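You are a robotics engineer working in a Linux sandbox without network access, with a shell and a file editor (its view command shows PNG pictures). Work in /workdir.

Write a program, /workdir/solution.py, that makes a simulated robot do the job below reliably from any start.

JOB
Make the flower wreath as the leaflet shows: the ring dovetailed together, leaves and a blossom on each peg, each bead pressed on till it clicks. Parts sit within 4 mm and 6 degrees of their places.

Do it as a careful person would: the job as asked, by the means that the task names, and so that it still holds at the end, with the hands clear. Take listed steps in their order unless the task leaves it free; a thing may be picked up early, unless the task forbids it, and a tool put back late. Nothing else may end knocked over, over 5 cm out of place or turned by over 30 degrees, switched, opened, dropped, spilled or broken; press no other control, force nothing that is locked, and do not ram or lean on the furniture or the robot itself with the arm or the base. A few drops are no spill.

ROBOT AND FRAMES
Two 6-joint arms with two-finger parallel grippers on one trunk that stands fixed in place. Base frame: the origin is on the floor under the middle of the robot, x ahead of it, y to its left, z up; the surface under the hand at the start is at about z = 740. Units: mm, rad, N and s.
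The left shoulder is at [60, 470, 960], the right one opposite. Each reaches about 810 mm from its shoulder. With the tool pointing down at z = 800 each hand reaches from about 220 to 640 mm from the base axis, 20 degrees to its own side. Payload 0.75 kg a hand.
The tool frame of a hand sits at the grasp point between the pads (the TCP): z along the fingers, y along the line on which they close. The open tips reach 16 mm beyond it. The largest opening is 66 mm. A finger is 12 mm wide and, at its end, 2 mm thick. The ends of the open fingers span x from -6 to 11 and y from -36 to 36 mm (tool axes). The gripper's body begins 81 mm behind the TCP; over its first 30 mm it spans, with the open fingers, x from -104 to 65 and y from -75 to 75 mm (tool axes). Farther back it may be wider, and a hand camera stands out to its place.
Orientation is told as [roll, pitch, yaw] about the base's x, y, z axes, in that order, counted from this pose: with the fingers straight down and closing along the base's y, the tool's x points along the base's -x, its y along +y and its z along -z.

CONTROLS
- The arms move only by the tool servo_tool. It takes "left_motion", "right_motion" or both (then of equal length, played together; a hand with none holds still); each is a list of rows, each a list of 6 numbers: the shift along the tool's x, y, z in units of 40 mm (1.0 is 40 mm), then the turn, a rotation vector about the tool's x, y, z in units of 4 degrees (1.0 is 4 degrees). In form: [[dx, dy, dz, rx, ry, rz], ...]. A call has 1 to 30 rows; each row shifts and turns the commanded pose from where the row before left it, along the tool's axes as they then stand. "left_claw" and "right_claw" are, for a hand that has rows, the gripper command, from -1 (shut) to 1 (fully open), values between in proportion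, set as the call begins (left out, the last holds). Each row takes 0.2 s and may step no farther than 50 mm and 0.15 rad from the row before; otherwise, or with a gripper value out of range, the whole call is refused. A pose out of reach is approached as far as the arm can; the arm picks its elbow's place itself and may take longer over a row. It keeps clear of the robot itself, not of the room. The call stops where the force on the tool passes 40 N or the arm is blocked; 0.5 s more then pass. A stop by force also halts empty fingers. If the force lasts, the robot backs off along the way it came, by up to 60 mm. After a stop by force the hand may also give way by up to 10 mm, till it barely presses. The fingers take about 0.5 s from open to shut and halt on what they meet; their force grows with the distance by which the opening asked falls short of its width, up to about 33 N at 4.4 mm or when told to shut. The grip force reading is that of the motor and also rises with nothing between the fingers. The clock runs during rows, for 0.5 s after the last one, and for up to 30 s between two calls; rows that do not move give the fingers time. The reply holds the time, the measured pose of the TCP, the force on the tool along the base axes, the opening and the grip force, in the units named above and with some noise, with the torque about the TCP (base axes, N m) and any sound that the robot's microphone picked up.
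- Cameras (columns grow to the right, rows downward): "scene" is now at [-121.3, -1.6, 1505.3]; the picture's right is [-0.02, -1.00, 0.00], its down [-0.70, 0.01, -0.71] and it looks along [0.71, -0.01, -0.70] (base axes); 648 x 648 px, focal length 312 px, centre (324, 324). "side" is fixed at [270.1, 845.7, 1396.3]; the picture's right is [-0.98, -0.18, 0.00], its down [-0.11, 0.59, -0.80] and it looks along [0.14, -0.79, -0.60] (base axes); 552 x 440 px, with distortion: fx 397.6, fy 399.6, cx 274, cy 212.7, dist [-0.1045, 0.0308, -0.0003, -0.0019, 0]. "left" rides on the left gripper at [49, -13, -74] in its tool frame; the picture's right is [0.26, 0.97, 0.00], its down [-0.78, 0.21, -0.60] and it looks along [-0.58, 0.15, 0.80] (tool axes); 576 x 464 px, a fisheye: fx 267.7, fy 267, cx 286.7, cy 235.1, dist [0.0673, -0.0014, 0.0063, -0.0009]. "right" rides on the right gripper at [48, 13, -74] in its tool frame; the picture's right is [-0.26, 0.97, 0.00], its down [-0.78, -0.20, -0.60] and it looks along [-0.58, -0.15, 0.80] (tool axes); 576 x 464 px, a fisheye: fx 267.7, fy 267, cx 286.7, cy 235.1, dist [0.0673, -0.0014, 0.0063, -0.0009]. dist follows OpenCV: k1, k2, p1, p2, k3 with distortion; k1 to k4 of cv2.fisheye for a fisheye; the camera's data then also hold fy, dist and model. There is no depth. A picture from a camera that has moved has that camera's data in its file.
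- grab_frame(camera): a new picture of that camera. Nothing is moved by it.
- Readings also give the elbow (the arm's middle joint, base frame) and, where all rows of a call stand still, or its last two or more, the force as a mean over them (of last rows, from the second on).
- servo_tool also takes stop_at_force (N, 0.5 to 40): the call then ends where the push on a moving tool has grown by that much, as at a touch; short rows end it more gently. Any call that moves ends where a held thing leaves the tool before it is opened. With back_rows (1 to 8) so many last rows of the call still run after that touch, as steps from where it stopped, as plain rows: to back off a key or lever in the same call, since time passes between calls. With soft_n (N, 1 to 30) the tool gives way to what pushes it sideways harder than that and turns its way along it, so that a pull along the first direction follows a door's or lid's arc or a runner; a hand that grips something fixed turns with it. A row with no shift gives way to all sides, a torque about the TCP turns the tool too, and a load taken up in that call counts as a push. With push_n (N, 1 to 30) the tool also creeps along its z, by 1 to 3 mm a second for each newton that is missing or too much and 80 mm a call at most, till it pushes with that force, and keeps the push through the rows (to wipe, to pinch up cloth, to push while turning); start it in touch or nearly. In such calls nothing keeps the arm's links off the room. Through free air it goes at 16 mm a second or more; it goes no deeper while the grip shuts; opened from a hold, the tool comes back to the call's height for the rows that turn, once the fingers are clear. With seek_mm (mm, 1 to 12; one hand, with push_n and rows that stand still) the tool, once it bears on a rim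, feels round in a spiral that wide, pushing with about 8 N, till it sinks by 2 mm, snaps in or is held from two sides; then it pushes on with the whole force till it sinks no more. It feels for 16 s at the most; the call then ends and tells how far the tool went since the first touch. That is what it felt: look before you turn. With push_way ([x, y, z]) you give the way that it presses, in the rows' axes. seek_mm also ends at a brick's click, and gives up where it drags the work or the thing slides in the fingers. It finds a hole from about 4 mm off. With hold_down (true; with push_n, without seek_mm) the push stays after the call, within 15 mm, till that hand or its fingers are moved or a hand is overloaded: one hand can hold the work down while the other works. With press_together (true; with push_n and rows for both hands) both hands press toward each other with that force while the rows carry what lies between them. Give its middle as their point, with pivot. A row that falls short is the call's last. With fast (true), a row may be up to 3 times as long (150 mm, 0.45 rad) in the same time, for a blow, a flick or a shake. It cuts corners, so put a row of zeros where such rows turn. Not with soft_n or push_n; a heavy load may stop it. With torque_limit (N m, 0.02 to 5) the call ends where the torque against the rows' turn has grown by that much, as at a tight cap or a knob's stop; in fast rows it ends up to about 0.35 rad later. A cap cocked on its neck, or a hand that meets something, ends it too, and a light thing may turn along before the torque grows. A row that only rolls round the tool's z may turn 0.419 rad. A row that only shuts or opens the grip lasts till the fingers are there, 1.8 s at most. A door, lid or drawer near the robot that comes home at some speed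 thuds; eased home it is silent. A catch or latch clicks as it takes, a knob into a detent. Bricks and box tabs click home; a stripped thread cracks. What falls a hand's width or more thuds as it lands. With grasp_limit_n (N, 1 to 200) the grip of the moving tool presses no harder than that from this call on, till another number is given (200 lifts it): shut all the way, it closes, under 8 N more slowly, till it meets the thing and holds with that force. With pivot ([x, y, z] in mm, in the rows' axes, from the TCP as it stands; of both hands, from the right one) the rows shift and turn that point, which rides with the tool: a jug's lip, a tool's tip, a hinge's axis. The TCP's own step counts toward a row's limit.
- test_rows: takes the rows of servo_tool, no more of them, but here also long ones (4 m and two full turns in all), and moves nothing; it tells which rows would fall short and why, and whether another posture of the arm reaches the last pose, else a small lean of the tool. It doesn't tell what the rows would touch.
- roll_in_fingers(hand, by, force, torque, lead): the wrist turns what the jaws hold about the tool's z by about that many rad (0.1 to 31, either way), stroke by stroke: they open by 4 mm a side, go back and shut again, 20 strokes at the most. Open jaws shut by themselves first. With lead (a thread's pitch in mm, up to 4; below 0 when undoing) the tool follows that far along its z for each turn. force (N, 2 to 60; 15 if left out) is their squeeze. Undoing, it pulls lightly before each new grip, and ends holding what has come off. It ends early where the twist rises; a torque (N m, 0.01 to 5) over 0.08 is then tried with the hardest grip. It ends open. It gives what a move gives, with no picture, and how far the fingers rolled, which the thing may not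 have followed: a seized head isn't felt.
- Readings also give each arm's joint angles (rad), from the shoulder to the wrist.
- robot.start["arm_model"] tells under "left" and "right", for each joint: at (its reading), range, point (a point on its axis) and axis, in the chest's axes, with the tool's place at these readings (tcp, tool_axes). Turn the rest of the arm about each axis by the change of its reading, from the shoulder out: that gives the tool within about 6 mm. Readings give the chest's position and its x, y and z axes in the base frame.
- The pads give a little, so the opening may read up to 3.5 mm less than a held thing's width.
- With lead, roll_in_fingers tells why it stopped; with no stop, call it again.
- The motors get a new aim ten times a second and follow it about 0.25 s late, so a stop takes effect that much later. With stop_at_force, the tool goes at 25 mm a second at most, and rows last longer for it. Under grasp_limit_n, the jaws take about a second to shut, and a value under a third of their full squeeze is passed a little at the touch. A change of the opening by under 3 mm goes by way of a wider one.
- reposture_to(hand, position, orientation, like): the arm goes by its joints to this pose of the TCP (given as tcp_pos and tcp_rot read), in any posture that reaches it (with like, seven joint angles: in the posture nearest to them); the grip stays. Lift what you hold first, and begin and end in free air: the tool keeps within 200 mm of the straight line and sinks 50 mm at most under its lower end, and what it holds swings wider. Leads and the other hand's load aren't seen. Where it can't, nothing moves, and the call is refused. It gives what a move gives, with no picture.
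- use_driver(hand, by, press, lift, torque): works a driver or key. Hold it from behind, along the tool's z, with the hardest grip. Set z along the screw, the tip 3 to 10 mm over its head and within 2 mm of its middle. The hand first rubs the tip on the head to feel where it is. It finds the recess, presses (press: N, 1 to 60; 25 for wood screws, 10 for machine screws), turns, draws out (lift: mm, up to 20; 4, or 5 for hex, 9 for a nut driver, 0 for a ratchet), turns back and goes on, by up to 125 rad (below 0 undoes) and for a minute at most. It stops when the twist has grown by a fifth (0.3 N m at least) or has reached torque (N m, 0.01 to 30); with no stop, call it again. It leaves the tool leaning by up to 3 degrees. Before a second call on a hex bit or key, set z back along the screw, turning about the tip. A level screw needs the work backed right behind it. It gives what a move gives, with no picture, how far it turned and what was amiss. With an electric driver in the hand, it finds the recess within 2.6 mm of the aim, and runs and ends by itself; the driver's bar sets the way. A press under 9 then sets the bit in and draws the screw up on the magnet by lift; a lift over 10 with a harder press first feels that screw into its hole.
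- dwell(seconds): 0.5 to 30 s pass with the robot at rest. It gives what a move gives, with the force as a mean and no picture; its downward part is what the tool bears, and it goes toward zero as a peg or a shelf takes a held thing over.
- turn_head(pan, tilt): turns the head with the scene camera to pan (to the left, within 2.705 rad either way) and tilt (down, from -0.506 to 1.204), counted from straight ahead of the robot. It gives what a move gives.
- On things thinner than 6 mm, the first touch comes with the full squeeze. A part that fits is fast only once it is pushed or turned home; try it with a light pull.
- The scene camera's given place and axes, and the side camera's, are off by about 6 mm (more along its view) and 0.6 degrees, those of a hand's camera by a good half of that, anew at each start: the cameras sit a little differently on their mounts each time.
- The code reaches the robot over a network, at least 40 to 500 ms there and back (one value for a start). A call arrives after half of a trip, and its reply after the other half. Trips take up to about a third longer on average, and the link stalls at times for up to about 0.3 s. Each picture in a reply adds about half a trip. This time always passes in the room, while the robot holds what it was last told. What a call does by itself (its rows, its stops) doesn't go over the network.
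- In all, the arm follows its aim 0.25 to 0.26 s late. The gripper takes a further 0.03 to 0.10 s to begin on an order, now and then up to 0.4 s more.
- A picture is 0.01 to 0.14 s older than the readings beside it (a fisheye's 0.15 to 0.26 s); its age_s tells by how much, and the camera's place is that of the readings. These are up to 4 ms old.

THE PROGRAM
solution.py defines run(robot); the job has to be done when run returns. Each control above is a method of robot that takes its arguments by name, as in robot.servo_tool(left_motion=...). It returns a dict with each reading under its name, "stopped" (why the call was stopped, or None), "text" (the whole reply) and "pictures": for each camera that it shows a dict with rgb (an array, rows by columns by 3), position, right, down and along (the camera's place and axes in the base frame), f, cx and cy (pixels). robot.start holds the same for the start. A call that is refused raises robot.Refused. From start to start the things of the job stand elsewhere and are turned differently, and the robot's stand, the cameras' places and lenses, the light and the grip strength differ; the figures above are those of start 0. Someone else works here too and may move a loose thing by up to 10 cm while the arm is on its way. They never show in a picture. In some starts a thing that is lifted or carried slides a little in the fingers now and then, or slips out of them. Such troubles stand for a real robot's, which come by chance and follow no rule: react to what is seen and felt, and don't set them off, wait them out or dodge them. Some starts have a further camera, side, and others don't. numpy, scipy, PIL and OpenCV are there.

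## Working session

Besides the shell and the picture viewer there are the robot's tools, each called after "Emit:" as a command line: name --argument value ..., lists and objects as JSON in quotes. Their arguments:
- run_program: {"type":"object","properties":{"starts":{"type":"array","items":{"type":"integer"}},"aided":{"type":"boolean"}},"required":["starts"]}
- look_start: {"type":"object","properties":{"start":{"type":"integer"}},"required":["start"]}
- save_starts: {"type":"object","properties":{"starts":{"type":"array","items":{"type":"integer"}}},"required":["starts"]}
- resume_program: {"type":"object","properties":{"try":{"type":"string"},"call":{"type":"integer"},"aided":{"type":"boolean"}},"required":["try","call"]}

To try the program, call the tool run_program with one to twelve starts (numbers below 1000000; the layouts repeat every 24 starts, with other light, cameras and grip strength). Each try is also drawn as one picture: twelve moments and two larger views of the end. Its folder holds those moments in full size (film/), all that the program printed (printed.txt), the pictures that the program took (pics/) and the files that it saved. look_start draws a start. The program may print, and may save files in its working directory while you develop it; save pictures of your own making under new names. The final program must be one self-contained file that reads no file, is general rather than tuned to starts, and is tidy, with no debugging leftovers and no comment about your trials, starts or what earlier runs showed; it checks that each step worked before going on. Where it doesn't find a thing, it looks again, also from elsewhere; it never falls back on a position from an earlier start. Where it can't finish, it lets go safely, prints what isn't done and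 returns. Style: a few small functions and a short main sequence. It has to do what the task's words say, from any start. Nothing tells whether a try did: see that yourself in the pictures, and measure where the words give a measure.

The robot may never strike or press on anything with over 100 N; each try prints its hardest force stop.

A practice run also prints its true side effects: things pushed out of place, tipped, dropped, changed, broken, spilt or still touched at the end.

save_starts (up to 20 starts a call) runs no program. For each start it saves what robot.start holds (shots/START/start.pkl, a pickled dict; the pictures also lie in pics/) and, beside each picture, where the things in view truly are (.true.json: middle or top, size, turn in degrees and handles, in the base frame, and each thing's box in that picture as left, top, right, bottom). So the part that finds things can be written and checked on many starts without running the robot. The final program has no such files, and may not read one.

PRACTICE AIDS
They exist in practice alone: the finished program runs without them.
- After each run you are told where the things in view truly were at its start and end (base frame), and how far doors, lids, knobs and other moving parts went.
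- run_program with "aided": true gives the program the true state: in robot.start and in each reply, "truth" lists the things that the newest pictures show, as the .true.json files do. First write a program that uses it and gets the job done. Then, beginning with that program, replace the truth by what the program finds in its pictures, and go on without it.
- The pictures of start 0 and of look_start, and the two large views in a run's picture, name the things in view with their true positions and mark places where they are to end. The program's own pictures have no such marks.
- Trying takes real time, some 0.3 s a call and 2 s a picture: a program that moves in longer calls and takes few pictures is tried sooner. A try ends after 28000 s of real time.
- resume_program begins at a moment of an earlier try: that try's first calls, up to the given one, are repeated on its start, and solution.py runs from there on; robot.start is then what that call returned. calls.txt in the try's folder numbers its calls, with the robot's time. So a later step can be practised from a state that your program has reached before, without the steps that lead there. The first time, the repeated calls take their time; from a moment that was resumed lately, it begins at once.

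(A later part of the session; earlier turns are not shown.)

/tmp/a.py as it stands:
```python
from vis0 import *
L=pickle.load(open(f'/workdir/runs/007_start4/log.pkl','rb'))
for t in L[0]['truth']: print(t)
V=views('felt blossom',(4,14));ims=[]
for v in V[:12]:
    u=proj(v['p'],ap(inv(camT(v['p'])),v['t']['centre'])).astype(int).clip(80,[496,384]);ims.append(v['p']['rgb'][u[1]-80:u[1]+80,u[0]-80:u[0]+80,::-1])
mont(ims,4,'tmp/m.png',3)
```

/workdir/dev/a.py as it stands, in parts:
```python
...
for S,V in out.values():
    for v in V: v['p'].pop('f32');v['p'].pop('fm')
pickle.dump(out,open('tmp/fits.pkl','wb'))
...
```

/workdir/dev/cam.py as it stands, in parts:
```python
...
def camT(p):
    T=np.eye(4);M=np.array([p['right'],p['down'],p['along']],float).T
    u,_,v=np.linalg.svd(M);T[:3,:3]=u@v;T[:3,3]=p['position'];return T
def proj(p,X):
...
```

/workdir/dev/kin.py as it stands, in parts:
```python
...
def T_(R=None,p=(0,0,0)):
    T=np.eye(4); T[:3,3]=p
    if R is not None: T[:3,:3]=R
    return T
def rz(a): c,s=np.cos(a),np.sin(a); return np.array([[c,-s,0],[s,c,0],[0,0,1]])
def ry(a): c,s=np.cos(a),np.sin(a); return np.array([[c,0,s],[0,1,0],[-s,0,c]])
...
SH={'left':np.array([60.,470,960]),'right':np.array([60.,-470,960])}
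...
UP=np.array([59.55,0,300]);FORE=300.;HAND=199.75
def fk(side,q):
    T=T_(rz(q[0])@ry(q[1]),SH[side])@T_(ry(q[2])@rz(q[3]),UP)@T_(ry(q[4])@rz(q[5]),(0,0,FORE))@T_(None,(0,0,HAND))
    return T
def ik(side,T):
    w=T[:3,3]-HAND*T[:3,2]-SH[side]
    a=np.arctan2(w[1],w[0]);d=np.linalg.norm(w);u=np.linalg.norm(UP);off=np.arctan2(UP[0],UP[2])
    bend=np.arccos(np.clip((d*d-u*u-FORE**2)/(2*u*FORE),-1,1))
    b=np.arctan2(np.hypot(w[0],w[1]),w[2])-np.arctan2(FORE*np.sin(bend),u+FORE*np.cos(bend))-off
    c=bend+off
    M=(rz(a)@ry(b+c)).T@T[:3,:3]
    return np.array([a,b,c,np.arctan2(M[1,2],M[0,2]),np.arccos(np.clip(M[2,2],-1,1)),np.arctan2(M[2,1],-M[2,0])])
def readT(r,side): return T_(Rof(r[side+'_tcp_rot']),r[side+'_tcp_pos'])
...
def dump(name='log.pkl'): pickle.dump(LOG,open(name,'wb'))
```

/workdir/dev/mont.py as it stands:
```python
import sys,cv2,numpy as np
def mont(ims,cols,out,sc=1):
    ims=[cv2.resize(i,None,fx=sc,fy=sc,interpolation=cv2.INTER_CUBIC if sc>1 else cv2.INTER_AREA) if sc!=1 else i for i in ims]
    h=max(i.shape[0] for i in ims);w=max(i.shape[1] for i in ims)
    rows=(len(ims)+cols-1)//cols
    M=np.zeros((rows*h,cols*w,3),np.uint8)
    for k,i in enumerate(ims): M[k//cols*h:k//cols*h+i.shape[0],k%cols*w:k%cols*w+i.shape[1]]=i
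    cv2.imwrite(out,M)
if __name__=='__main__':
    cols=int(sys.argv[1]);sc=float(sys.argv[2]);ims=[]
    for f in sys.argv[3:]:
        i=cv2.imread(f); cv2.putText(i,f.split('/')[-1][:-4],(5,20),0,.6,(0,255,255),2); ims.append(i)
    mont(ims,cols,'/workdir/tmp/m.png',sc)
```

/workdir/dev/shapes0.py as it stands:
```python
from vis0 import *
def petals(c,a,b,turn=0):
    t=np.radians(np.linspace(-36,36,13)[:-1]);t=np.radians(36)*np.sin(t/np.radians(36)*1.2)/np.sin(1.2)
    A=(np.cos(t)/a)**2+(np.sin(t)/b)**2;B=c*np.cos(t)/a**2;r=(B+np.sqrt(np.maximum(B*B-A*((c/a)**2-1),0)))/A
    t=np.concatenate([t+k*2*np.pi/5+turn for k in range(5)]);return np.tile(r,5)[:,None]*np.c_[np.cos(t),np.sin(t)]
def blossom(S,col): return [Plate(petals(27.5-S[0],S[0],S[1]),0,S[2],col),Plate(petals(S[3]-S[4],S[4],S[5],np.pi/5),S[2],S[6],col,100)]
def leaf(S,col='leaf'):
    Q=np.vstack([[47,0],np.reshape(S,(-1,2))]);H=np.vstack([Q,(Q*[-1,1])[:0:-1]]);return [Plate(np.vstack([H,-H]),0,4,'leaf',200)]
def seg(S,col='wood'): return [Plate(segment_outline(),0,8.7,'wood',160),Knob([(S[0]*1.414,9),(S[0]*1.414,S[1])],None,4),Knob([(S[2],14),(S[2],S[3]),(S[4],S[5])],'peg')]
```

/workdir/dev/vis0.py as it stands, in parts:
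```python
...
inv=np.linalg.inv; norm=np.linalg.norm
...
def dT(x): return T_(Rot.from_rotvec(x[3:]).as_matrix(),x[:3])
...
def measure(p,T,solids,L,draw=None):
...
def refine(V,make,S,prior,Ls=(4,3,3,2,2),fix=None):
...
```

```bash
cd /workdir; sed -i "s/v\['p'\].pop('f32');/v.pop('M',0);v.pop('u',0);v['p'].pop('f32');/" dev/a.py; python3 dev/a.py >/dev/null; cat > dev/b.py <<'E'
from shapes0 import *
out=pickle.load(open('tmp/fits.pkl','rb'))
V=sorted(out['s'][1]+out['l'][1]+out['b'][1],key=lambda v:(v['s'],v['k']))
for v in V:
    t=v['t']
    if t['tilt']>0 and v['tag'][:4]!='fine': continue
    W=camT(v['p'])@v['T'];y=np.radians(t['yaw'])
    if t['name']=='ring segment': X=T_(rz(y+np.pi/2),t['centre'][:2]+[t['foot_top_z'][0]])@T_(None,[5,2,0])
    else: X=T_(rz(y),t['centre'][:2]+[t['foot_top_z'][0]])
    if t['name']=='felt blossom': X=min([X@T_(rz(np.pi/2+k*np.pi/5)) for k in range(10)],key=lambda A:norm(A[:3,:3]-W[:3,:3]))
    G=readT(v['r'],v['side']);G2=X@inv(W)@G;v['G']=G;v['G2']=G2;v['q']=ik(v['side'],G)
    if v['s'] in(4,14): print(v['s'],v['side'][0],v['tag'][:5],G[:3,3].round(0),v['q'],'dp',(G2[:3,3]-G[:3,3]).round(1),'dr',np.degrees(Rot.from_matrix(G2[:3,:3]@G[:3,:3].T).as_rotvec()).round(1),'dq',np.degrees(ik(v['side'],G2)-v['q']).round(1))
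pickle.dump([{k:v[k] for k in('s','side','tag','G','G2','q','cmd')} for v in V if 'G' in v and v['t']['tilt']==0],open('tmp/err.pkl','wb'))
E
python3 dev/b.py | tr -s ' '
```

```text
4 l ring [534. 220. 815.] [-0.48 0.82 1.12 -0. 1.22 0. ] dp [3.9 2.7 3.2] dr [-0. 4.2 -0.1] dq [ 1.1 3.3 -7. -1.9 7.4 1.7]
4 l ring [519. 253. 803.] [-0.4 0.76 1.28 -0.11 1.15 -1.5 ] dp [2.4 5.1 4. ] dr [-0. 1.5 -0.2] dq [ 0.8 0.6 -2. -0.4 2.8 1. ]
4 l ring [364. 482. 812.] [ 0.04 0.19 2.27 0.01 0.68 -0.01] dp [ 5.1 -0.5 3.5] dr [-2.2 4.1 0.6] dq [ 1.1 2.2 -4.4 -2.8 6.4 2.6]
4 l ring [362. 497. 811.] [ 0.15 0.31 2.1 -0.11 0.97 -0.32] dp [-2.7 -0.5 8.7] dr [-3.9 -4.2 0.5] dq [ 2.7 -3.3 3.1 -5.3 -2.4 6.5]
4 l ring [422. 45. 813.] [-0.87 0.64 1.53 0. 0.55 0. ] dp [ 3.9 8.5 -0.7] dr [1.9 2.3 1.1] dq [ 1. 0.6 -1.9 -0.7 4.3 0.3]
4 l ring [418. 48. 820.] [-0.92 0.65 1.48 0.24 0.67 -0.54] dp [ 5.5 9. -1. ] dr [2.4 2.2 1.5] dq [ 1.1 1. -2.5 -1.4 4.7 1.2]
4 l leaf [372. 305. 812.] [-0.49 0.3 2.07 0. 0.77 -0. ] dp [1.5 2.7 2. ] dr [0.5 2.2 0.6] dq [ 0.8 0.8 -1.9 -0.8 3.3 0.7]
4 l leaf [361. 323. 804.] [-0.48 0.28 2.16 0.06 0.7 -0.86] dp [3.4 4.7 1.6] dr [0.9 2.4 0.8] dq [ 1.1 1.1 -2.3 -0.6 3.8 0.9]
4 l fine0 [528. 220. 806.] [-0.49 0.81 1.17 -0. 1.18 -0. ] dp [3.4 2.8 3.3] dr [-0.1 4. 0. ] dq [ 1.1 2.8 -6. -2. 6.7 1.7]
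4 l fine [529. 218. 807.] [-0.49 0.81 1.16 -0. 1.19 -0. ] dp [2.9 0.7 3. ] dr [2. 3.3 0.2] dq [ 0.1 3.3 -6.9 0.2 7.4 -0.1]
4 l fine [530. 224. 806.] [-0.48 0.81 1.16 0. 1.19 0.01] dp [3.2 2.4 3. ] dr [ 0.2 3.9 -0. ] dq [ 1. 2.9 -6.1 -1.6 6.8 1.5]
4 l fine [530. 213. 809.] [-0.5 0.82 1.13 -0. 1.2 -0.01] dp [2.4 1.9 2.9] dr [1.1 3.1 0.1] dq [ 0.5 2.7 -5.6 -0.5 6.2 0.6]
4 l fine [523. 217. 797.] [-0.5 0.82 1.17 -0. 1.18 -0.01] dp [3.1 2.9 3.2] dr [-0.2 3.9 0.1] dq [ 1.2 2.6 -5.6 -2. 6.4 1.7]
4 l fine [527. 223. 799.] [-0.49 0.82 1.17 0. 1.18 -0. ] dp [3. 2.4 3.1] dr [0.3 3.8 0.1] dq [ 0.9 2.8 -5.9 -1.5 6.7 1.4]
4 l fine [527. 222. 799.] [-0.49 0.82 1.16 0. 1.18 0. ] dp [3.2 2.7 3.1] dr [-0.1 4.1 0. ] dq [ 1.1 2.9 -6. -2. 6.8 1.8]
4 l fine [520. 225. 792.] [-0.49 0.82 1.19 0. 1.17 0. ] dp [2.9 2.3 3.4] dr [0.2 3.8 0.1] dq [ 0.9 2.6 -5.6 -1.5 6.5 1.4]
4 l fine [529. 220. 804.] [-0.49 0.82 1.15 -0. 1.19 -0. ] dp [3.2 2.5 3.2] dr [-0.1 4. 0.1] dq [ 1.1 2.9 -6.1 -1.9 6.7 1.6]
4 l fine [531. 222. 804.] [-0.48 0.82 1.15 0. 1.19 0. ] dp [3.3 2.5 3.1] dr [0.1 4. 0.1] dq [ 1. 3. -6.3 -1.8 6.9 1.5]
4 l fine [534. 223. 807.] [-0.48 0.82 1.14 0. 1.2 0.01] dp [3.3 2.5 2.9] dr [0.3 3.8 0.1] dq [ 0.9 3. -6.3 -1.4 6.9 1.3]
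4 r ring [ 431. -100. 806.] [0.78 0.79 1.2 0. 1.17 0.01] dp [ 4.7 9.9 -5.6] dr [-5.1 -5.6 4.1] dq [ 3.2 2.5 -3.3 -8.2 0.8 2.4]
4 r ring [ 414. -132. 802.] [ 0.79 0.75 1.31 -0.07 1.21 2.39] dp [ 7.8 -2.4 -1.7] dr [-5.1 -5.7 4.6] dq [ 2.3 0.6 -0.1 -8.4 -0.6 1.7]
4 r leaf [ 573. -248. 807.] [0.41 0.92 0.95 0. 1.28 0.01] dp [ 5.8 8.8 -3.6] dr [-7. -3.6 2.8] dq [ 3.3 2.4 -3.6 -8.1 1.1 2.7]
4 r leaf [ 533. -254. 790.] [ 0.4 0.87 1.11 0.07 1.27 -2.32] dp [-5.9 1.9 -4.6] dr [-6.8 -2.8 3.5] dq [ 3.3 -0.3 1.5 -7.6 -0.9 2.9]
4 r felt [ 510. -450. 809.] [ 0.04 0.56 1.64 -0. 0.96 -0. ] dp [ 8.8 5.9 -5.1] dr [-6.7 -0.7 5. ] dq [ 3.6 1.9 -2. -8.2 0.1 3.4]
4 r felt [ 485. -460. 803.] [ 0.12 0.45 1.88 -0.3 0.73 1.14] dp [14.4 4.7 1. ] dr [-5.8 -1.5 6. ] dq [ 2.8 1.6 -1.9 -8.5 0.3 2.7]
4 r leaf [ 493. -251. 807.] [ 0.47 0.66 1.45 -0. 1.05 0. ] dp [ 5.7 8.1 -4.5] dr [-6.5 -3.6 4.4] dq [ 3.6 2. -2.4 -8.6 0.7 3.5]
4 r leaf [ 475. -277. 795.] [ 0.45 0.62 1.57 -0.05 0.99 1.53] dp [ 8.2 -0.5 -2.1] dr [-6.5 -3.3 5.1] dq [ 2.7 1.4 -1.6 -8.8 0.6 2.7]
4 r felt [ 562. -367. 807.] [ 0.2 0.75 1.29 -0. 1.13 0.01] dp [ 8.2 7.8 -5.6] dr [-7.2 -2. 4. ] dq [ 3.5 2.2 -2.7 -8.3 0.4 3.2]
4 r felt [ 523. -401. 791.] [0.06 0.61 1.62 0.27 0.88 1.79] dp [-2.2 -0.1 -9.3] dr [-6.7 -0.3 5.2] dq [ 2.8 0.9 -0.3 -8.5 -0.8 2.8]
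4 r leaf [ 414. -247. 810.] [0.56 0.47 1.79 0. 0.89 0. ] dp [ 5.5 8.5 -4.9] dr [-5.5 -3.6 5.3] dq [ 3.7 2. -2.1 -8.5 0.5 3.7]
4 r leaf [ 377. -245. 798.] [ 0.64 0.44 1.9 -0.07 0.84 -1.47] dp [-2.4 6.4 -4.4] dr [-4.5 -3.7 5.9] dq [ 4. 0.8 0.2 -8.1 -0.8 3.8]
4 r felt [ 458. -366. 810.] [ 0.25 0.45 1.83 -0. 0.87 -0.01] dp [ 6.7 8.4 -6.2] dr [-6. -2.2 5.5] dq [ 3.9 1.8 -1.5 -8.5 -0.5 4. ]
4 r leaf [ 332. -245. 810.] [ 0.69 0.31 2.07 0. 0.76 -0. ] dp [ 5.5 8.1 -5.2] dr [-4.5 -3.8 6. ] dq [ 3.7 2.1 -1.9 -8.5 0.1 3.8]
4 r leaf [ 295. -247. 802.] [ 0.8 0.28 2.17 -0.1 0.73 -1.44] dp [-1.7 5.2 -4.9] dr [-3.6 -3.9 6.4] dq [ 4.1 1.1 0.1 -8.3 -0.8 4.3]
4 r felt [ 409. -452. 809.] [ 0.05 0.3 2.09 -0. 0.76 -0. ] dp [ 6.4 5.9 -5.3] dr [-5.5 -1. 6.2] dq [ 4. 1.5 -0.8 -8.2 -1. 4. ]
4 r felt [ 380. -467. 808.] [ 0.09 0.26 2.18 -0.2 0.75 1.8 ] dp [ 7.4 -3.7 -0.7] dr [-5.9 -1. 6.4] dq [ 2.9 0.9 -0.2 -9.2 -0.3 3.6]
4 r fine0 [ 431. -103. 806.] [0.78 0.78 1.23 0. 1.15 0.01] dp [ 4.6 9.8 -5.7] dr [-5.2 -5.6 4.2] dq [ 3.3 2.5 -3.3 -8.3 0.8 2.5]
4 r fine [ 437. -109. 806.] [ 0.76 0.78 1.22 -0. 1.16 -0.01] dp [ 4.5 10.2 -5.8] dr [-5.3 -5.6 4.1] dq [ 3.4 2.5 -3.3 -8.4 0.9 2.6]
4 r fine [429. -98. 805.] [0.79 0.79 1.21 0. 1.16 0.01] dp [ 4.7 9.8 -5.5] dr [-5. -5.7 4.1] dq [ 3.2 2.5 -3.3 -8.2 0.8 2.4]
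4 r fine [ 425. -111. 793.] [0.78 0.79 1.26 0. 1.15 0. ] dp [ 4.6 9.5 -5.7] dr [-5.1 -5.6 4.4] dq [ 3.3 2.4 -3.1 -8.4 0.7 2.6]
4 r fine [ 427. -108. 797.] [0.78 0.79 1.24 0. 1.15 0. ] dp [ 4.7 9.7 -6. ] dr [-5.2 -5.6 4.3] dq [ 3.3 2.5 -3.3 -8.4 0.8 2.6]
4 r fine [ 428. -106. 799.] [0.78 0.79 1.23 0. 1.15 0. ] dp [ 4.6 9.9 -5.8] dr [-5.3 -5.5 4.2] dq [ 3.3 2.6 -3.4 -8.3 1. 2.6]
4 r fine [432. -92. 810.] [0.79 0.8 1.17 0. 1.19 0.01] dp [ 4.7 9.8 -5.5] dr [-5. -5.7 4. ] dq [ 3.2 2.5 -3.4 -8.1 0.8 2.2]
4 r fine [ 426. -108. 790.] [0.78 0.8 1.24 0. 1.15 0. ] dp [ 4.5 9.7 -5.9] dr [-5.2 -5.6 4.4] dq [ 3.3 2.5 -3.3 -8.4 0.8 2.7]
4 r fine [ 423. -102. 792.] [0.79 0.8 1.23 0. 1.15 0.01] dp [ 4.6 9.6 -6.1] dr [-5.2 -5.6 4.3] dq [ 3.3 2.6 -3.4 -8.3 1. 2.6]
4 r fine [ 426. -101. 797.] [0.79 0.8 1.22 0. 1.16 0.01] dp [ 4.8 9.6 -6. ] dr [-5.1 -5.5 4.2] dq [ 3.2 2.6 -3.4 -8.1 0.9 2.3]
4 r fine [ 431. -106. 797.] [ 0.78 0.8 1.21 -0. 1.17 -0. ] dp [ 4.6 9.7 -5.7] dr [-5.2 -5.6 4.2] dq [ 3.3 2.5 -3.3 -8.3 0.8 2.5]
14 l ring [354. -96. 814.] [-1.09 0.9 1.02 -0. 0.78 -0. ] dp [2.4 3.3 2.9] dr [ 0.8 0.2 -1.4] dq [ 0.5 -0.1 -0.6 -0.9 1.6 2.5]
14 l ring [350. -92. 818.] [-1.07 0.91 0.97 -0.1 0.89 0.24] dp [1.5 4.4 3.1] dr [ 0.1 0. -1.5] dq [ 0.5 -0.8 1. -0.9 0.2 2.5]
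14 l ring [402. 54. 815.] [-0.88 0.82 1.11 -0. 1.22 0.01] dp [3.4 0.9 4.4] dr [ 1.1 1.5 -1.6] dq [ 0.5 1.5 -3.7 -0.4 4.1 2.2]
14 l ring [391. 88. 808.] [-0.9 0.77 1.25 0.12 1.21 -1.97] dp [6.7 3. 4.6] dr [ 0.9 0.8 -1.6] dq [ 0.7 0.7 -2.2 0. 2.4 2.6]
14 l leaf [417. 255. 812.] [-0.54 0.46 1.8 0. 0.89 -0. ] dp [ 1.6 -0.2 3.1] dr [ 0.2 0.9 -1.3] dq [ 0.2 0.3 -1.3 -0.3 1.8 1.7]
14 l leaf [399. 272. 804.] [-0.68 0.45 1.9 0.41 0.88 -1.86] dp [5.1 3.6 3.5] dr [ 0.8 1.2 -0.9] dq [ 0.9 0.3 -1.5 -0.6 1.8 2.9]
14 l fine0 [400. 59. 808.] [-0.88 0.81 1.16 0. 1.18 0. ] dp [2.9 1.4 4.3] dr [ 0.7 1.1 -1.5] dq [ 0.5 0.8 -2.3 -0.4 2.9 2.1]
14 l fine [393. 68. 796.] [-0.88 0.81 1.2 0. 1.17 0.01] dp [2.9 1.2 4.4] dr [ 0.8 1.3 -1.5] dq [ 0.5 0.9 -2.5 -0.4 3.2 2.1]
14 l fine [395. 58. 807.] [-0.89 0.81 1.16 0. 1.19 0. ] dp [2.8 1.1 4.5] dr [ 0.8 1. -1.5] dq [ 0.4 0.8 -2.4 -0.2 2.9 2. ]
14 l fine [398. 56. 806.] [-0.89 0.82 1.14 0. 1.19 0. ] dp [2.8 1.3 4.6] dr [ 0.6 1.2 -1.6] dq [ 0.5 0.7 -2.3 -0.5 2.8 2.3]
14 l fine [398. 56. 806.] [-0.89 0.82 1.14 0. 1.19 0. ] dp [3.2 0.8 4.5] dr [ 1.1 1.6 -1.6] dq [ 0.5 1.4 -3.5 -0.5 4. 2.3]
14 l fine [403. 55. 804.] [-0.88 0.84 1.11 0. 1.2 0.01] dp [2.4 1.2 4.7] dr [ 0.6 1.1 -1.6] dq [ 0.4 0.6 -2.2 -0.4 2.7 2.1]
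14 l fine [403. 68. 793.] [-0.87 0.84 1.15 0. 1.19 0.02] dp [2.8 1.2 4.4] dr [ 0.6 1.2 -1.4] dq [ 0.5 0.7 -2.2 -0.4 2.8 2.1]
14 l fine [397. 72. 789.] [-0.87 0.83 1.19 0. 1.17 0.02] dp [2.8 1.3 4.6] dr [ 0.7 1.1 -1.4] dq [ 0.4 0.6 -2.2 -0.3 2.8 2. ]
14 l fine [397. 65. 796.] [-0.88 0.83 1.17 0. 1.18 0.01] dp [2.7 1.3 4.5] dr [ 0.5 1.2 -1.6] dq [ 0.5 0.6 -2. -0.5 2.6 2.3]
14 l fine [403. 57. 807.] [-0.88 0.83 1.13 0. 1.2 0.01] dp [2.7 1.2 4.3] dr [ 0.9 1.3 -1.6] dq [ 0.4 1. -2.8 -0.4 3.3 2.2]
14 l fine [397. 55. 804.] [-0.89 0.83 1.14 0. 1.2 -0. ] dp [3.3 1.1 4.7] dr [ 0.8 1.3 -1.6] dq [ 0.5 1. -2.9 -0.5 3.3 2.3]
14 r ring [368. -77. 812.] [ 0.91 0.69 1.38 -0. 1.08 -0. ] dp [-2.8 9. 5.2] dr [ 3.8 0.6 -0.8] dq [-0.2 -1.2 1.1 3.3 -2.6 -1.1]
14 r ring [ 357. -103. 807.] [ 0.98 0.57 1.64 -0.29 0.86 1.22] dp [-5.5 7.1 4.9] dr [ 4.2 0.9 -0.4] dq [-0.2 -1.7 1.8 3.3 -3.5 -1.1]
14 r leaf [ 606. -300. 803.] [ 0.3 0.7 1.46 0. 0.56 -0. ] dp [-0.1 -0.2 8. ] dr [ 2.3 -2.3 -0.8] dq [-0.4 -1.9 2.8 2.5 -3.8 -1.2]
14 r leaf [ 596. -302. 802.] [ 0.28 0.7 1.44 0.09 0.64 -0.22] dp [ 0.6 -0.2 7.9] dr [ 2.2 -2.3 -1. ] dq [-0.5 -1.9 2.8 2.7 -3.7 -1.4]
14 r felt [ 559. -496. 807.] [-0.05 0.7 1.37 0. 1.08 -0.01] dp [ 4.2 -0.3 0.1] dr [ 2.1 -3.1 -0.6] dq [-0.9 -1. 2. 2.7 -3.9 -1.7]
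14 r felt [ 546. -494. 795.] [-0.05 0.67 1.48 0.01 0.98 -0.16] dp [ 4.8 -0.3 1.1] dr [ 1.9 -2.9 -0.8] dq [-0.9 -0.9 1.6 2.6 -3.5 -1.6]
14 r ring [387. 68. 818.] [ 1.03 0.87 1.07 -0.01 0.78 0. ] dp [-4. 5.7 9.8] dr [ 3.6 0.2 -0.4] dq [ 0.1 -1.9 2.6 2.4 -3.7 -0.4]
14 r ring [384. 67. 825.] [ 1.07 0.9 0.97 -0.18 0.92 0.45] dp [-5.6 6.1 8.5] dr [3.7 0.7 0.2] dq [-0. -2.1 2.9 2.5 -3.8 -0.4]
14 r leaf [ 546. -292. 806.] [ 0.35 0.77 1.25 -0. 1.14 0. ] dp [0.5 3.8 3.1] dr [ 3. -1.8 -0.5] dq [-0.5 -1.8 2.8 2.5 -3.7 -1.1]
14 r leaf [ 504. -277. 789.] [ 0.51 0.71 1.44 -0.27 1.05 -1.43] dp [-4.9 8. 1. ] dr [ 2.8 -1. -0.2] dq [ 0.3 -1.6 2.5 1.8 -3.2 0.2]
14 r felt [ 614. -411. 808.] [ 0.11 0.9 0.98 -0.01 1.27 -0. ] dp [2.6 2.8 0.3] dr [ 2.7 -2.7 -0.3] dq [-0.6 -1.8 3.5 2.6 -4.6 -1.2]
14 r felt [ 598. -407. 790.] [ 0.11 0.86 1.13 0.02 1.14 -0.35] dp [3.1 3.6 1.8] dr [ 2.4 -2.6 -0.6] dq [-0.4 -1.5 2.6 2.4 -4. -1. ]
14 r leaf [ 468. -290. 810.] [ 0.41 0.54 1.66 0. 0.95 -0.01] dp [0.5 5.2 2.9] dr [ 2.8 -1.7 -0.9] dq [-0.2 -1.3 1.8 2.3 -3.2 -0.8]
14 r leaf [ 440. -329. 795.] [0.28 0.47 1.86 0.22 0.82 1.61] dp [ 0.6 -0.9 3.6] dr [ 1.7 -2.8 -1.5] dq [-0.6 -1.9 2.8 2.2 -4. -1.3]
14 r felt [ 509. -407. 807.] [ 0.14 0.57 1.62 -0. 0.97 0.02] dp [3.4 3. 0.3] dr [ 2.7 -2.4 -0.8] dq [-0.7 -0.9 1.7 2.9 -3.5 -1.7]
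14 r felt [ 486. -434. 796.] [0.05 0.54 1.71 0.09 0.94 1.31] dp [ 1.8 -0.6 0.3] dr [ 1.9 -3.2 -1.1] dq [-0.9 -1.4 2.7 2.6 -4.4 -1.9]
14 r fine0 [ 543. -295. 808.] [ 0.35 0.74 1.28 -0. 1.13 -0. ] dp [0.8 3.8 3.2] dr [ 3. -1.9 -0.5] dq [-0.5 -1.7 2.6 2.5 -3.7 -1.1]
14 r fine [ 543. -299. 808.] [ 0.34 0.74 1.29 -0. 1.12 -0.01] dp [0.7 4. 2.9] dr [ 2.9 -2. -0.6] dq [-0.4 -1.7 2.7 2.4 -3.8 -1. ]
14 r fine [ 532. -293. 799.] [0.36 0.74 1.32 0. 1.11 0.01] dp [1. 4. 3.2] dr [ 3. -1.8 -0.6] dq [-0.5 -1.6 2.4 2.6 -3.5 -1.2]
14 r fine [ 537. -291. 805.] [0.36 0.74 1.29 0. 1.13 0.01] dp [0.6 3.9 3.1] dr [ 3.1 -1.8 -0.5] dq [-0.5 -1.7 2.7 2.6 -3.7 -1.2]
14 r fine [ 536. -289. 804.] [0.36 0.74 1.3 0. 1.12 0.01] dp [0.6 4.3 3.1] dr [ 3.1 -1.8 -0.5] dq [-0.4 -1.7 2.7 2.6 -3.7 -1.2]
14 r fine [ 540. -292. 806.] [0.35 0.74 1.29 0. 1.13 0. ] dp [0.6 3.8 3. ] dr [ 3. -1.9 -0.6] dq [-0.5 -1.7 2.7 2.4 -3.7 -1.1]
14 r fine [ 546. -290. 808.] [0.36 0.76 1.25 0. 1.15 0. ] dp [0.5 4.1 3. ] dr [ 2.9 -1.9 -0.5] dq [-0.4 -1.8 2.8 2.3 -3.8 -0.9]
14 r fine [ 535. -295. 795.] [0.35 0.76 1.3 0. 1.12 0. ] dp [0.5 4.3 3.2] dr [ 3. -2. -0.6] dq [-0.4 -1.8 2.8 2.4 -3.9 -1.1]
14 r fine [ 535. -292. 796.] [0.36 0.76 1.3 0. 1.12 0.01] dp [0.4 3.7 2.8] dr [ 3. -2.1 -0.6] dq [-0.5 -1.9 3. 2.4 -4.1 -1.1]
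14 r fine [ 532. -300. 794.] [ 0.35 0.76 1.32 -0. 1.12 -0. ] dp [0.9 4.4 3. ] dr [ 2.8 -1.9 -0.7] dq [-0.4 -1.6 2.5 2.3 -3.6 -0.9]
14 r fine [ 538. -290. 802.] [0.36 0.76 1.28 0. 1.13 0.01] dp [0.5 4.1 3.1] dr [ 3. -1.8 -0.5] dq [-0.5 -1.7 2.6 2.5 -3.6 -1.1]
```

View /workdir/tmp/m.png

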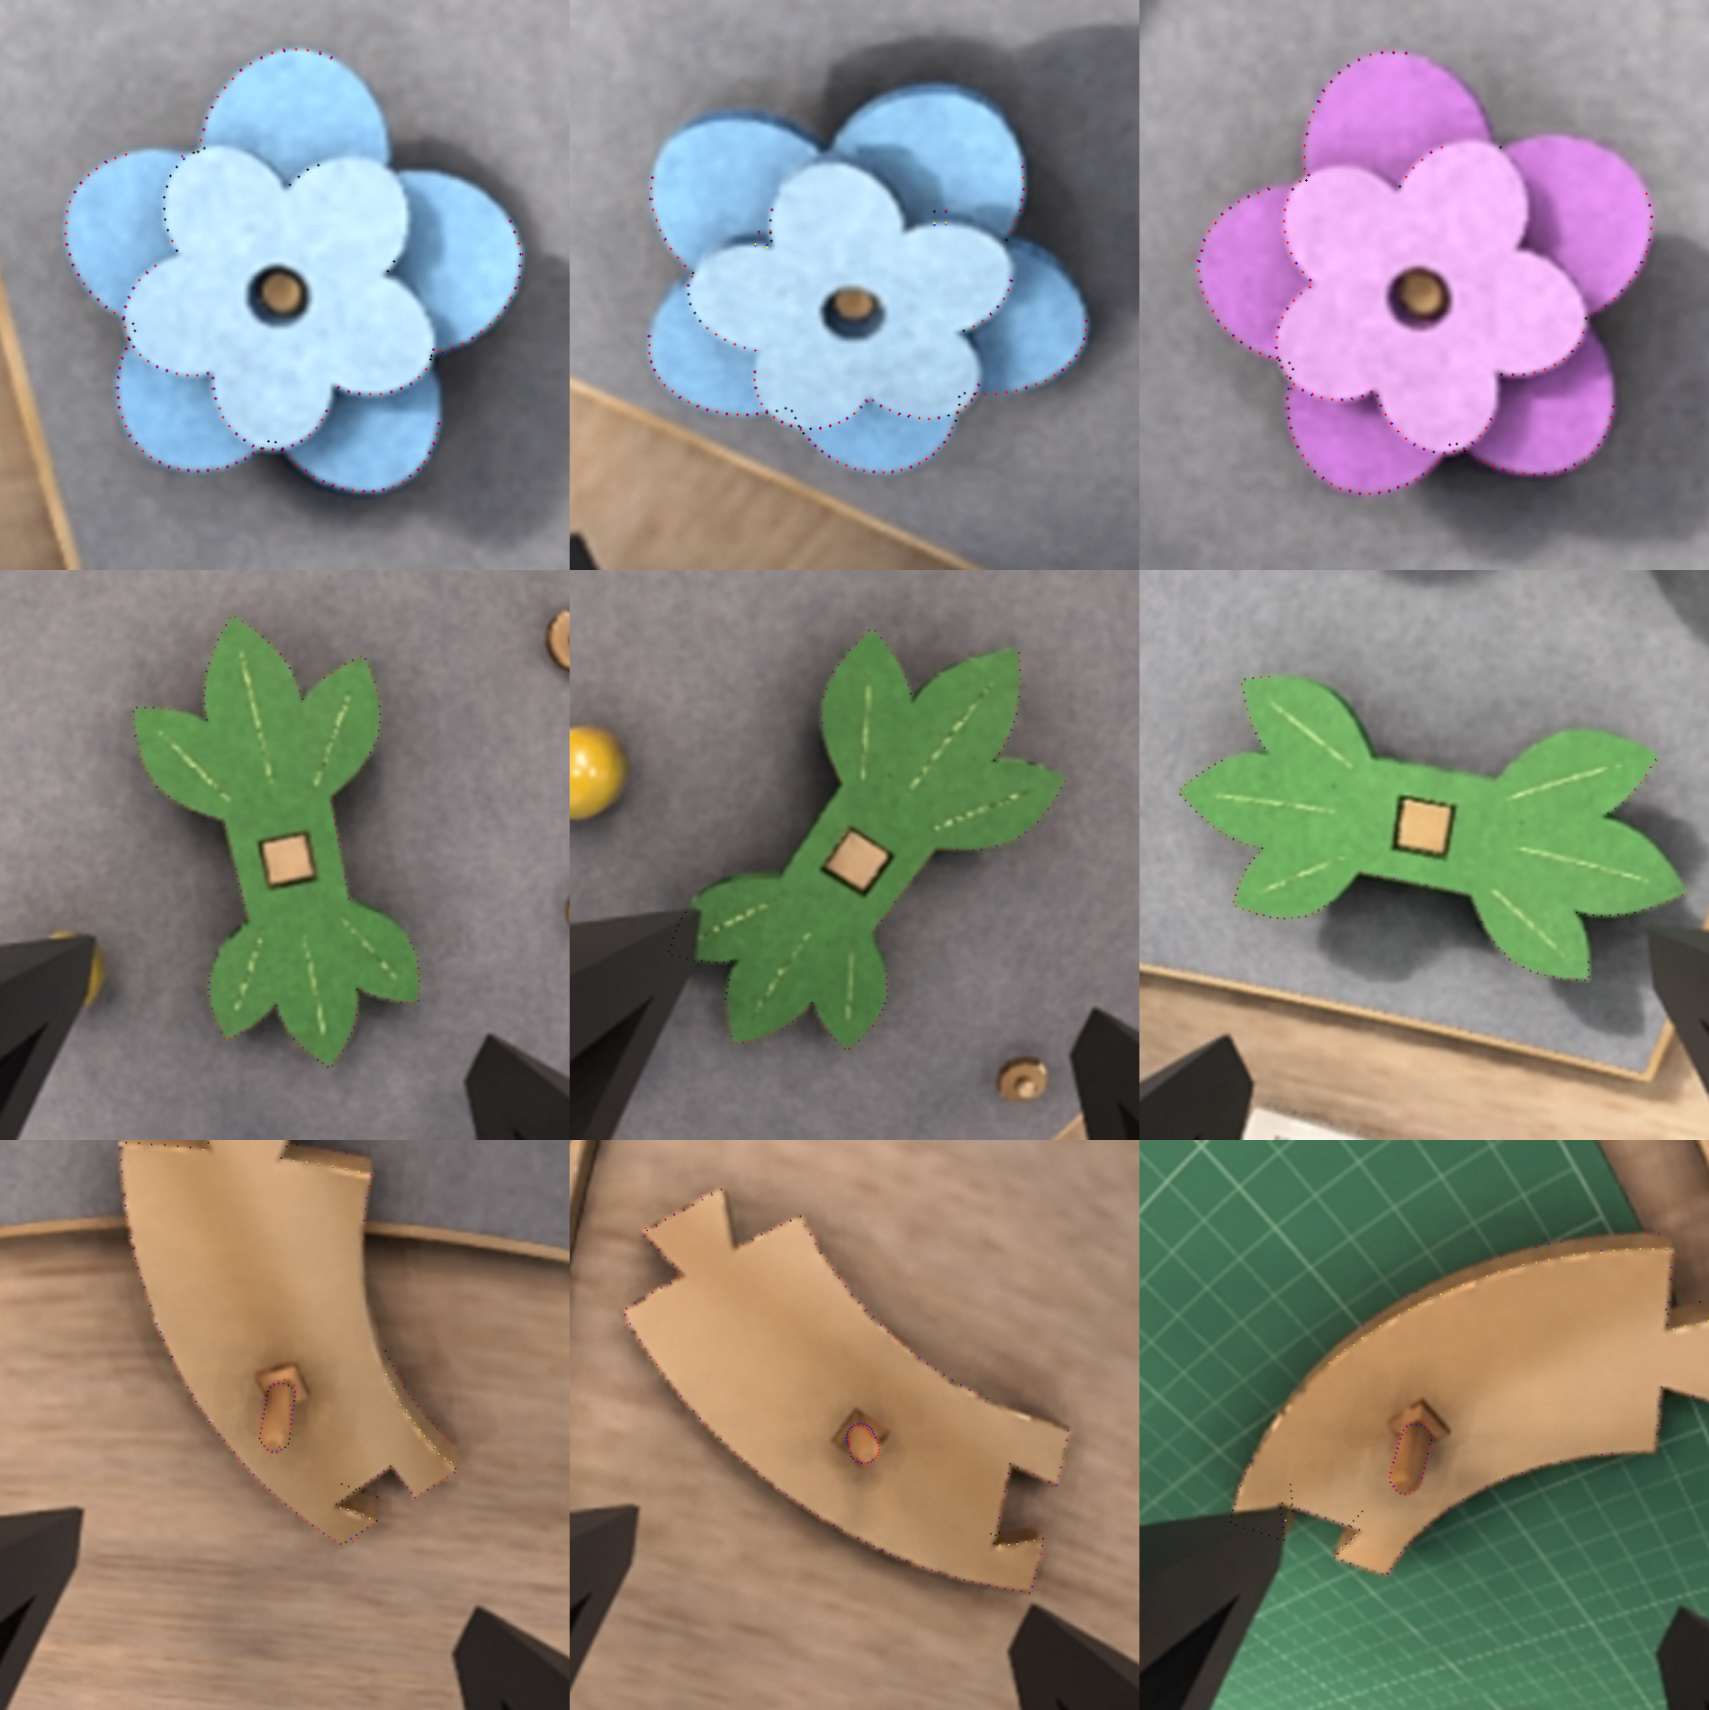

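```bash
cd /workdir; rm tmp/m.png
cat > dev/b.py <<'E'
from shapes0 import *
from scipy.optimize import least_squares
V=pickle.load(open('tmp/err.pkl','rb'))
def loads(side,q):
    T=fk(side,q);a=rz(q[0])[:,0];sh=SH[side];el=sh+rz(q[0])@ry(q[1])@UP;wr=T[:3,3]-HAND*T[:3,2];h=wr+90*T[:3,2]
    return np.array([(el-sh)@a*1.+(wr-sh)@a*.7+(h-sh)@a*.9,(wr-el)@a*.7+(h-el)@a*.9,(h-wr)@a*.9*5])/1000
def model(x,v):
    q=v['q']+x[:6];q[[1,2,4]]+=x[12:15]*loads(v['side'],v['q']);S=T_(None,SH[v['side']])
    return S@dT(x[15:21])@inv(S)@fk(v['side'],q)@dT(x[6:12])
for name,sig in dict(plain=[.1]*6+[4]*3+[.007]*3+[1e-6]*9,sag=[.1]*6+[4]*3+[.007]*3+[.02]*3+[1e-6]*6,base=[.1]*6+[4]*3+[.007]*3+[1e-6]*3+[20]*3+[1e-6]*3,all=[.1]*6+[4]*3+[.007]*3+[.02]*3+[20]*3+[.02]*3).items():
  sig=np.array(sig);print(name)
  for s in(4,7,14,18,28):
    for side in('right','left'):
        U=[v for v in V if v['s']==s and v['side']==side and v['tag']!='fine']
        if len(U)<9: continue
        def res(x):
            o=[]
            for v in U:
                A=model(x,v)@T_(None,[22,0,45]);B=v['G2']@T_(None,[22,0,45]);o.append(np.r_[A[:3,3]-B[:3,3],np.degrees(Rot.from_matrix(A[:3,:3]@B[:3,:3].T).as_rotvec())])
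            return np.array(o)
        x=least_squares(lambda y:np.r_[np.arcsinh(res(y*sig).ravel()/.8)*2,y],np.zeros(21)).x*sig
        print(s,side[0],len(U),'rms',1.25*np.mean(abs(res(x)),0),'dq',np.degrees(x[:6]).round(1),'mount',x[6:9].round(1),np.degrees(x[9:12]).round(1),'sag',np.degrees(x[12:15]).round(1),'base',x[15:18].round(1),np.degrees(x[18:]).round(1))
E
python3 dev/b.py | tr -s ' '
```

```text
plain
4 r 18 rms [1.17 0.9 0.65 0.44 0.22 0.21] dq [ 3.1 0.2 -0.2 -8. -0.3 2.8] mount [-6.1 2.5 4.8] [ 0.2 -0. 0. ] sag [-0. -0. 0.] base [ 0. -0. -0.] [-0. -0. -0.]
4 l 9 rms [1.96 2.43 0.91 0.78 1.86 0.21] dq [ 1.4 1.2 -2.2 -2.2 3.8 2.2] mount [-2.1 -3.2 -2.6] [-0.3 0.1 0. ] sag [-0. -0. 0.] base [-0. -0. 0.] [ 0. -0. 0.]
7 r 16 rms [1.17 2.38 1.07 0.26 0.2 0.09] dq [ 0.3 0.5 -0.9 -1.5 1.7 -2.1] mount [2. 2.6 3.5] [ 0.1 0.3 -0. ] sag [-0. -0. 0.] base [ 0. -0. 0.] [ 0. -0. 0.]
7 l 11 rms [0.35 0.61 0.36 0.39 0.43 0.29] dq [ 0.3 -0.1 -0.3 -0.4 1.5 -2.3] mount [-0.4 0.7 6.8] [ 0.1 0.2 -0. ] sag [-0. -0. 0.] base [0. 0. 0.] [ 0. -0. 0.]
14 r 17 rms [2.04 2.11 1.89 0.14 0.22 0.24] dq [-0.2 -1.3 2.9 2. -4.8 -0.6] mount [-1.1 -0.3 -4.5] [-0.4 0.4 -0. ] sag [-0. -0. -0.] base [-0. 0. 0.] [0. 0. 0.]
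18 r 19 rms [1. 1.34 1.3 0.25 0.24 0.06] dq [-0. -0. -0.1 0.1 0.2 0.6] mount [-3.9 -2.3 -0.3] [-0.3 0.1 0. ] sag [-0. -0. 0.] base [-0. -0. 0.] [ 0. -0. -0.]
18 l 9 rms [0.39 0.57 0.6 0.24 0.68 0.32] dq [-0.2 -0.2 0.2 -0.5 -0.4 3.3] mount [-6.2 1.6 4.3] [-0.3 -0.1 0. ] sag [-0. 0. -0.] base [-0. 0. -0.] [-0. 0. 0.]
28 r 18 rms [0.96 0.8 0.66 0.43 0.25 0.13] dq [ 3. 0. 0. -8. -0.3 2.6] mount [-5.6 -0.8 3.6] [0.1 0.1 0. ] sag [-0. -0. -0.] base [-0. -0. 0.] [ 0. -0. 0.]
28 l 9 rms [1.44 2.23 0.86 0.75 1.35 0.2 ] dq [ 1.3 0.9 -1.4 -1.7 2.9 1.7] mount [-1.5 1.2 -2.6] [-0.2 0.3 0. ] sag [-0. -0. 0.] base [-0. 0. -0.] [ 0. -0. 0.]
sag
4 r 18 rms [1.04 0.99 0.7 0.3 0.18 0.2 ] dq [ 3.1 0.8 -0.1 -8.1 -0.1 2.8] mount [-6. 2.4 3.3] [ 0.1 -0.1 0. ] sag [-0.3 -0.9 -0.4] base [ 0. 0. -0.] [-0. -0. 0.]
4 l 9 rms [1.18 2.25 0.83 0.63 2.09 0.23] dq [ 1.5 3.5 -1.8 -2.4 3.4 2.4] mount [-5.1 -2.2 -9.8] [-0.3 -0.3 0. ] sag [-1.5 -0.6 1.7] base [-0. 0. 0.] [ 0. -0. 0.]
7 r 16 rms [0.94 2.36 1.03 0.2 0.2 0.11] dq [ 0.3 1. -0.4 -1.5 2. -2.2] mount [2.8 3. 1.8] [ 0.1 0.2 -0. ] sag [-0.1 -2.5 0.1] base [ 0. -0. -0.] [ 0. -0. 0.]
7 l 11 rms [0.34 0.62 0.36 0.37 0.4 0.29] dq [ 0.3 -0.3 -0. -0.4 1.5 -2.3] mount [-0.3 0.8 7.2] [ 0.1 0.2 -0. ] sag [ 0.2 -0.8 0.5] base [ 0. -0. -0.] [ 0. -0. -0.]
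14 r 17 rms [1.9 2.09 1.9 0.17 0.2 0.25] dq [-0.2 -0.7 2.5 1.9 -4.8 -0.5] mount [-1. -0.1 -6.3] [-0.5 0.3 -0. ] sag [-0.3 0.6 -2. ] base [-0. -0. -0.] [ 0. 0. -0.]
18 r 19 rms [0.79 1.41 1.31 0.24 0.22 0.07] dq [-0.1 0.1 0.5 0.1 0.3 0.5] mount [-3.6 -2.1 -0.7] [-0.3 0. 0. ] sag [-0.1 -2.1 0.7] base [-0. -0. -0.] [ 0. -0. -0.]
18 l 9 rms [0.36 0.58 0.6 0.24 0.67 0.31] dq [-0.2 -0.1 -0.1 -0.5 -0.4 3.3] mount [-6.3 1.7 4.2] [-0.3 -0. 0. ] sag [-0.1 0.7 -0.4] base [-0. -0. 0.] [-0. 0. -0.]
28 r 18 rms [0.88 0.88 0.68 0.39 0.25 0.13] dq [ 3. 0.2 0.2 -8. -0.1 2.6] mount [-5.5 -0.8 3. ] [0.1 0.1 0. ] sag [-0. -0.8 -0.6] base [0. 0. 0.] [ 0. -0. 0.]
28 l 9 rms [0.98 1.82 0.71 0.74 1.51 0.18] dq [ 1.4 2.5 -1.4 -2. 2.9 2. ] mount [-1.9 2.4 -6.5] [-0.2 -0. 0. ] sag [-1. -0.8 2.3] base [ 0. -0. -0.] [ 0. -0. -0.]
base
4 r 18 rms [0.72 0.52 0.66 0.28 0.17 0.19] dq [ 2.8 -0.2 0.6 -8.1 -0.3 2.5] mount [-6.1 2.5 6.1] [ 0.1 -0.2 0. ] sag [ 0. -0. -0.] base [2. 4.6 1.3] [-0. -0. -0.]
4 l 9 rms [0.9 0.19 0.87 0.66 1.85 0.29] dq [ 0.3 0.1 -0.1 -1.4 3. 0.6] mount [-2.2 -1. -5.3] [ 0.2 -0. 0. ] sag [-0. -0. -0.] base [11.4 1.7 -1.5] [ 0. -0. -0.]
7 r 16 rms [0.61 0.85 1.02 0.19 0.17 0.09] dq [ 0.8 -0.3 0.5 -1.5 1.4 -1.7] mount [3.6 3. 3.8] [ 0.2 0.1 -0. ] sag [-0. 0. -0.] base [ 7.9 -1.4 0.6] [0. 0. 0.]
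7 l 11 rms [0.31 0.36 0.36 0.35 0.44 0.26] dq [ 0.3 -0.3 0.4 -0.7 0.9 -2.2] mount [-0. 0.4 6. ] [-0. 0.3 -0. ] sag [-0. -0. 0.] base [ 2.9 -0.3 0.6] [ 0. -0. -0.]
14 r 17 rms [0.64 0.69 1.87 0.22 0.16 0.08] dq [-0.5 -0.7 0.3 2.3 -2.7 -0.9] mount [-2.3 -0.1 -3.6] [-0.3 0.2 -0. ] sag [-0. -0. 0.] base [-8.7 -2. -5.4] [ 0. 0. -0.]
18 r 19 rms [0.55 0.69 1.31 0.24 0.16 0.09] dq [ 0.1 -0.5 1.1 0.3 -0.4 0.7] mount [-3.7 -1.8 -0.4] [-0.2 -0. 0. ] sag [0. 0. 0.] base [ 5.1 -0.9 1.2] [ 0. 0. -0.]
18 l 9 rms [0.25 0.21 0.52 0.26 0.7 0.3 ] dq [ 0.1 0. -0.4 -0.6 -0.3 3.5] mount [-6.3 1.6 3.4] [-0.4 0.1 0. ] sag [-0. -0. -0.] base [-3.3 -0.7 -1.4] [-0. 0. 0.]
28 r 18 rms [0.73 0.55 0.66 0.36 0.24 0.12] dq [ 2.8 -0.2 0.6 -8. -0.4 2.4] mount [-5.7 -0.7 5.1] [ 0.1 -0. 0. ] sag [-0. -0. -0.] base [1.5 3.6 2. ] [-0. -0. -0.]
28 l 9 rms [0.72 0.15 0.67 0.61 1.41 0.28] dq [ 0.3 -0.1 0.1 -1.2 2.9 0.5] mount [-1.6 2.6 -3.7] [0.2 0. 0. ] sag [-0. -0. -0.] base [10.1 2.4 -2.8] [ 0. -0. -0.]
all
4 r 18 rms [0.67 0.51 0.55 0.25 0.21 0.17] dq [ 2.6 1.3 0.3 -7.9 -0.2 2.3] mount [-6.1 2.5 5.7] [ 0.1 -0.2 0. ] sag [-0.3 -0.9 -0.3] base [-0.4 4.2 2.6] [ 0.1 -0.7 0.1]
4 l 9 rms [0.86 0.21 0.73 0.71 1.71 0.3 ] dq [ 0.3 0. 0.1 -1.5 2.6 0.8] mount [-2.5 -1.1 -4.1] [0.3 0.1 0. ] sag [-0.2 0.4 0.1] base [10.3 1.1 -1.3] [ 0.3 -0.2 0. ]
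7 r 16 rms [0.63 0.82 0.4 0.27 0.33 0.1 ] dq [ 0.8 1.7 -0.1 -1.7 1.3 -1.6] mount [3.7 3.2 3.5] [ 0.4 0.1 -0. ] sag [-0.7 0.2 -0.2] base [ 6.7 -3.2 3.2] [ 0.6 -0.4 0. ]
7 l 11 rms [0.3 0.37 0.32 0.35 0.41 0.26] dq [ 0.2 -0.2 0.4 -0.7 0.8 -2.2] mount [0.1 0.5 6.6] [ 0. 0.2 -0. ] sag [-0.2 0.3 0.4] base [ 3.2 -0.8 2. ] [0.2 0.1 0. ]
14 r 17 rms [0.65 0.72 0.69 0.35 0.3 0.08] dq [-0.4 -0.4 0.2 2.1 -3.2 -0.8] mount [-2.3 0.1 -2.1] [ 0. 0.3 -0. ] sag [0.4 0.1 0.6] base [-8.9 -4. -1. ] [ 0.6 -0.1 -0. ]
18 r 19 rms [0.62 0.69 0.74 0.32 0.23 0.1 ] dq [ 0.1 0.7 0.7 0.1 -0.4 0.7] mount [-3.6 -1.7 -0.5] [-0.1 -0.1 0. ] sag [-0.5 -0. 0.3] base [ 4.6 -1.9 3.6] [ 0.4 -0.1 0. ]
18 l 9 rms [0.24 0.22 0.52 0.24 0.66 0.31] dq [ 0.1 -0.6 -0.3 -0.6 -0. 3.5] mount [-6.3 1.7 1.9] [-0.4 0.1 0. ] sag [ 0.1 -0.2 -1. ] base [-2.5 -1. -4.5] [0.1 0.3 0. ]
28 r 18 rms [0.69 0.51 0.54 0.35 0.28 0.11] dq [ 2.6 1.1 0.3 -7.8 -0.2 2.2] mount [-5.6 -0.7 4.2] [ 0.1 -0.1 0. ] sag [-0.1 -0.9 -0.4] base [-0.8 3.2 2.3] [ 0.1 -0.7 0.1]
28 l 9 rms [0.65 0.16 0.65 0.6 1.31 0.28] dq [ 0.4 -0.6 0.3 -1.4 2.6 0.6] mount [-1.8 2.6 -3.2] [0.1 0.2 0. ] sag [ 0.2 0.1 -0.1] base [ 9.3 2.1 -3.7] [ 0.2 -0.2 0. ]
```

```bash
cd /workdir; cat > dev/b.py <<'E'
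from shapes0 import *
out=pickle.load(open('tmp/fits.pkl','rb'))
S,V=out['s'];ims=[]
for v in (V[5],V[9]):
    im=cv2.resize(v['p']['rgb'][...,::-1],None,fx=4,fy=4,interpolation=cv2.INTER_CUBIC);raw=im.copy();M=measure(v['p'],v['T'],seg(S),3,im)
    u=(proj(v['p'],v['T'][:3,3])).astype(int)*4
    for k,get,j,e,n in M:
        U=proj(v['p'],ap(v['T'],get(seg(S)[k],j)))
        for a,b in zip(U,e): cv2.line(im,tuple((a*4+1.5).astype(int)),tuple((a*4+1.5+(b-a)*30).astype(int)),(0,0,255),1)
    ims+=[raw[:940,u[0]-280:u[0]+280],im[:940,u[0]-280:u[0]+280]]
mont(ims,4,'tmp/m.png',.85)
E
python3 dev/b.py
```

```text
(no output)
```

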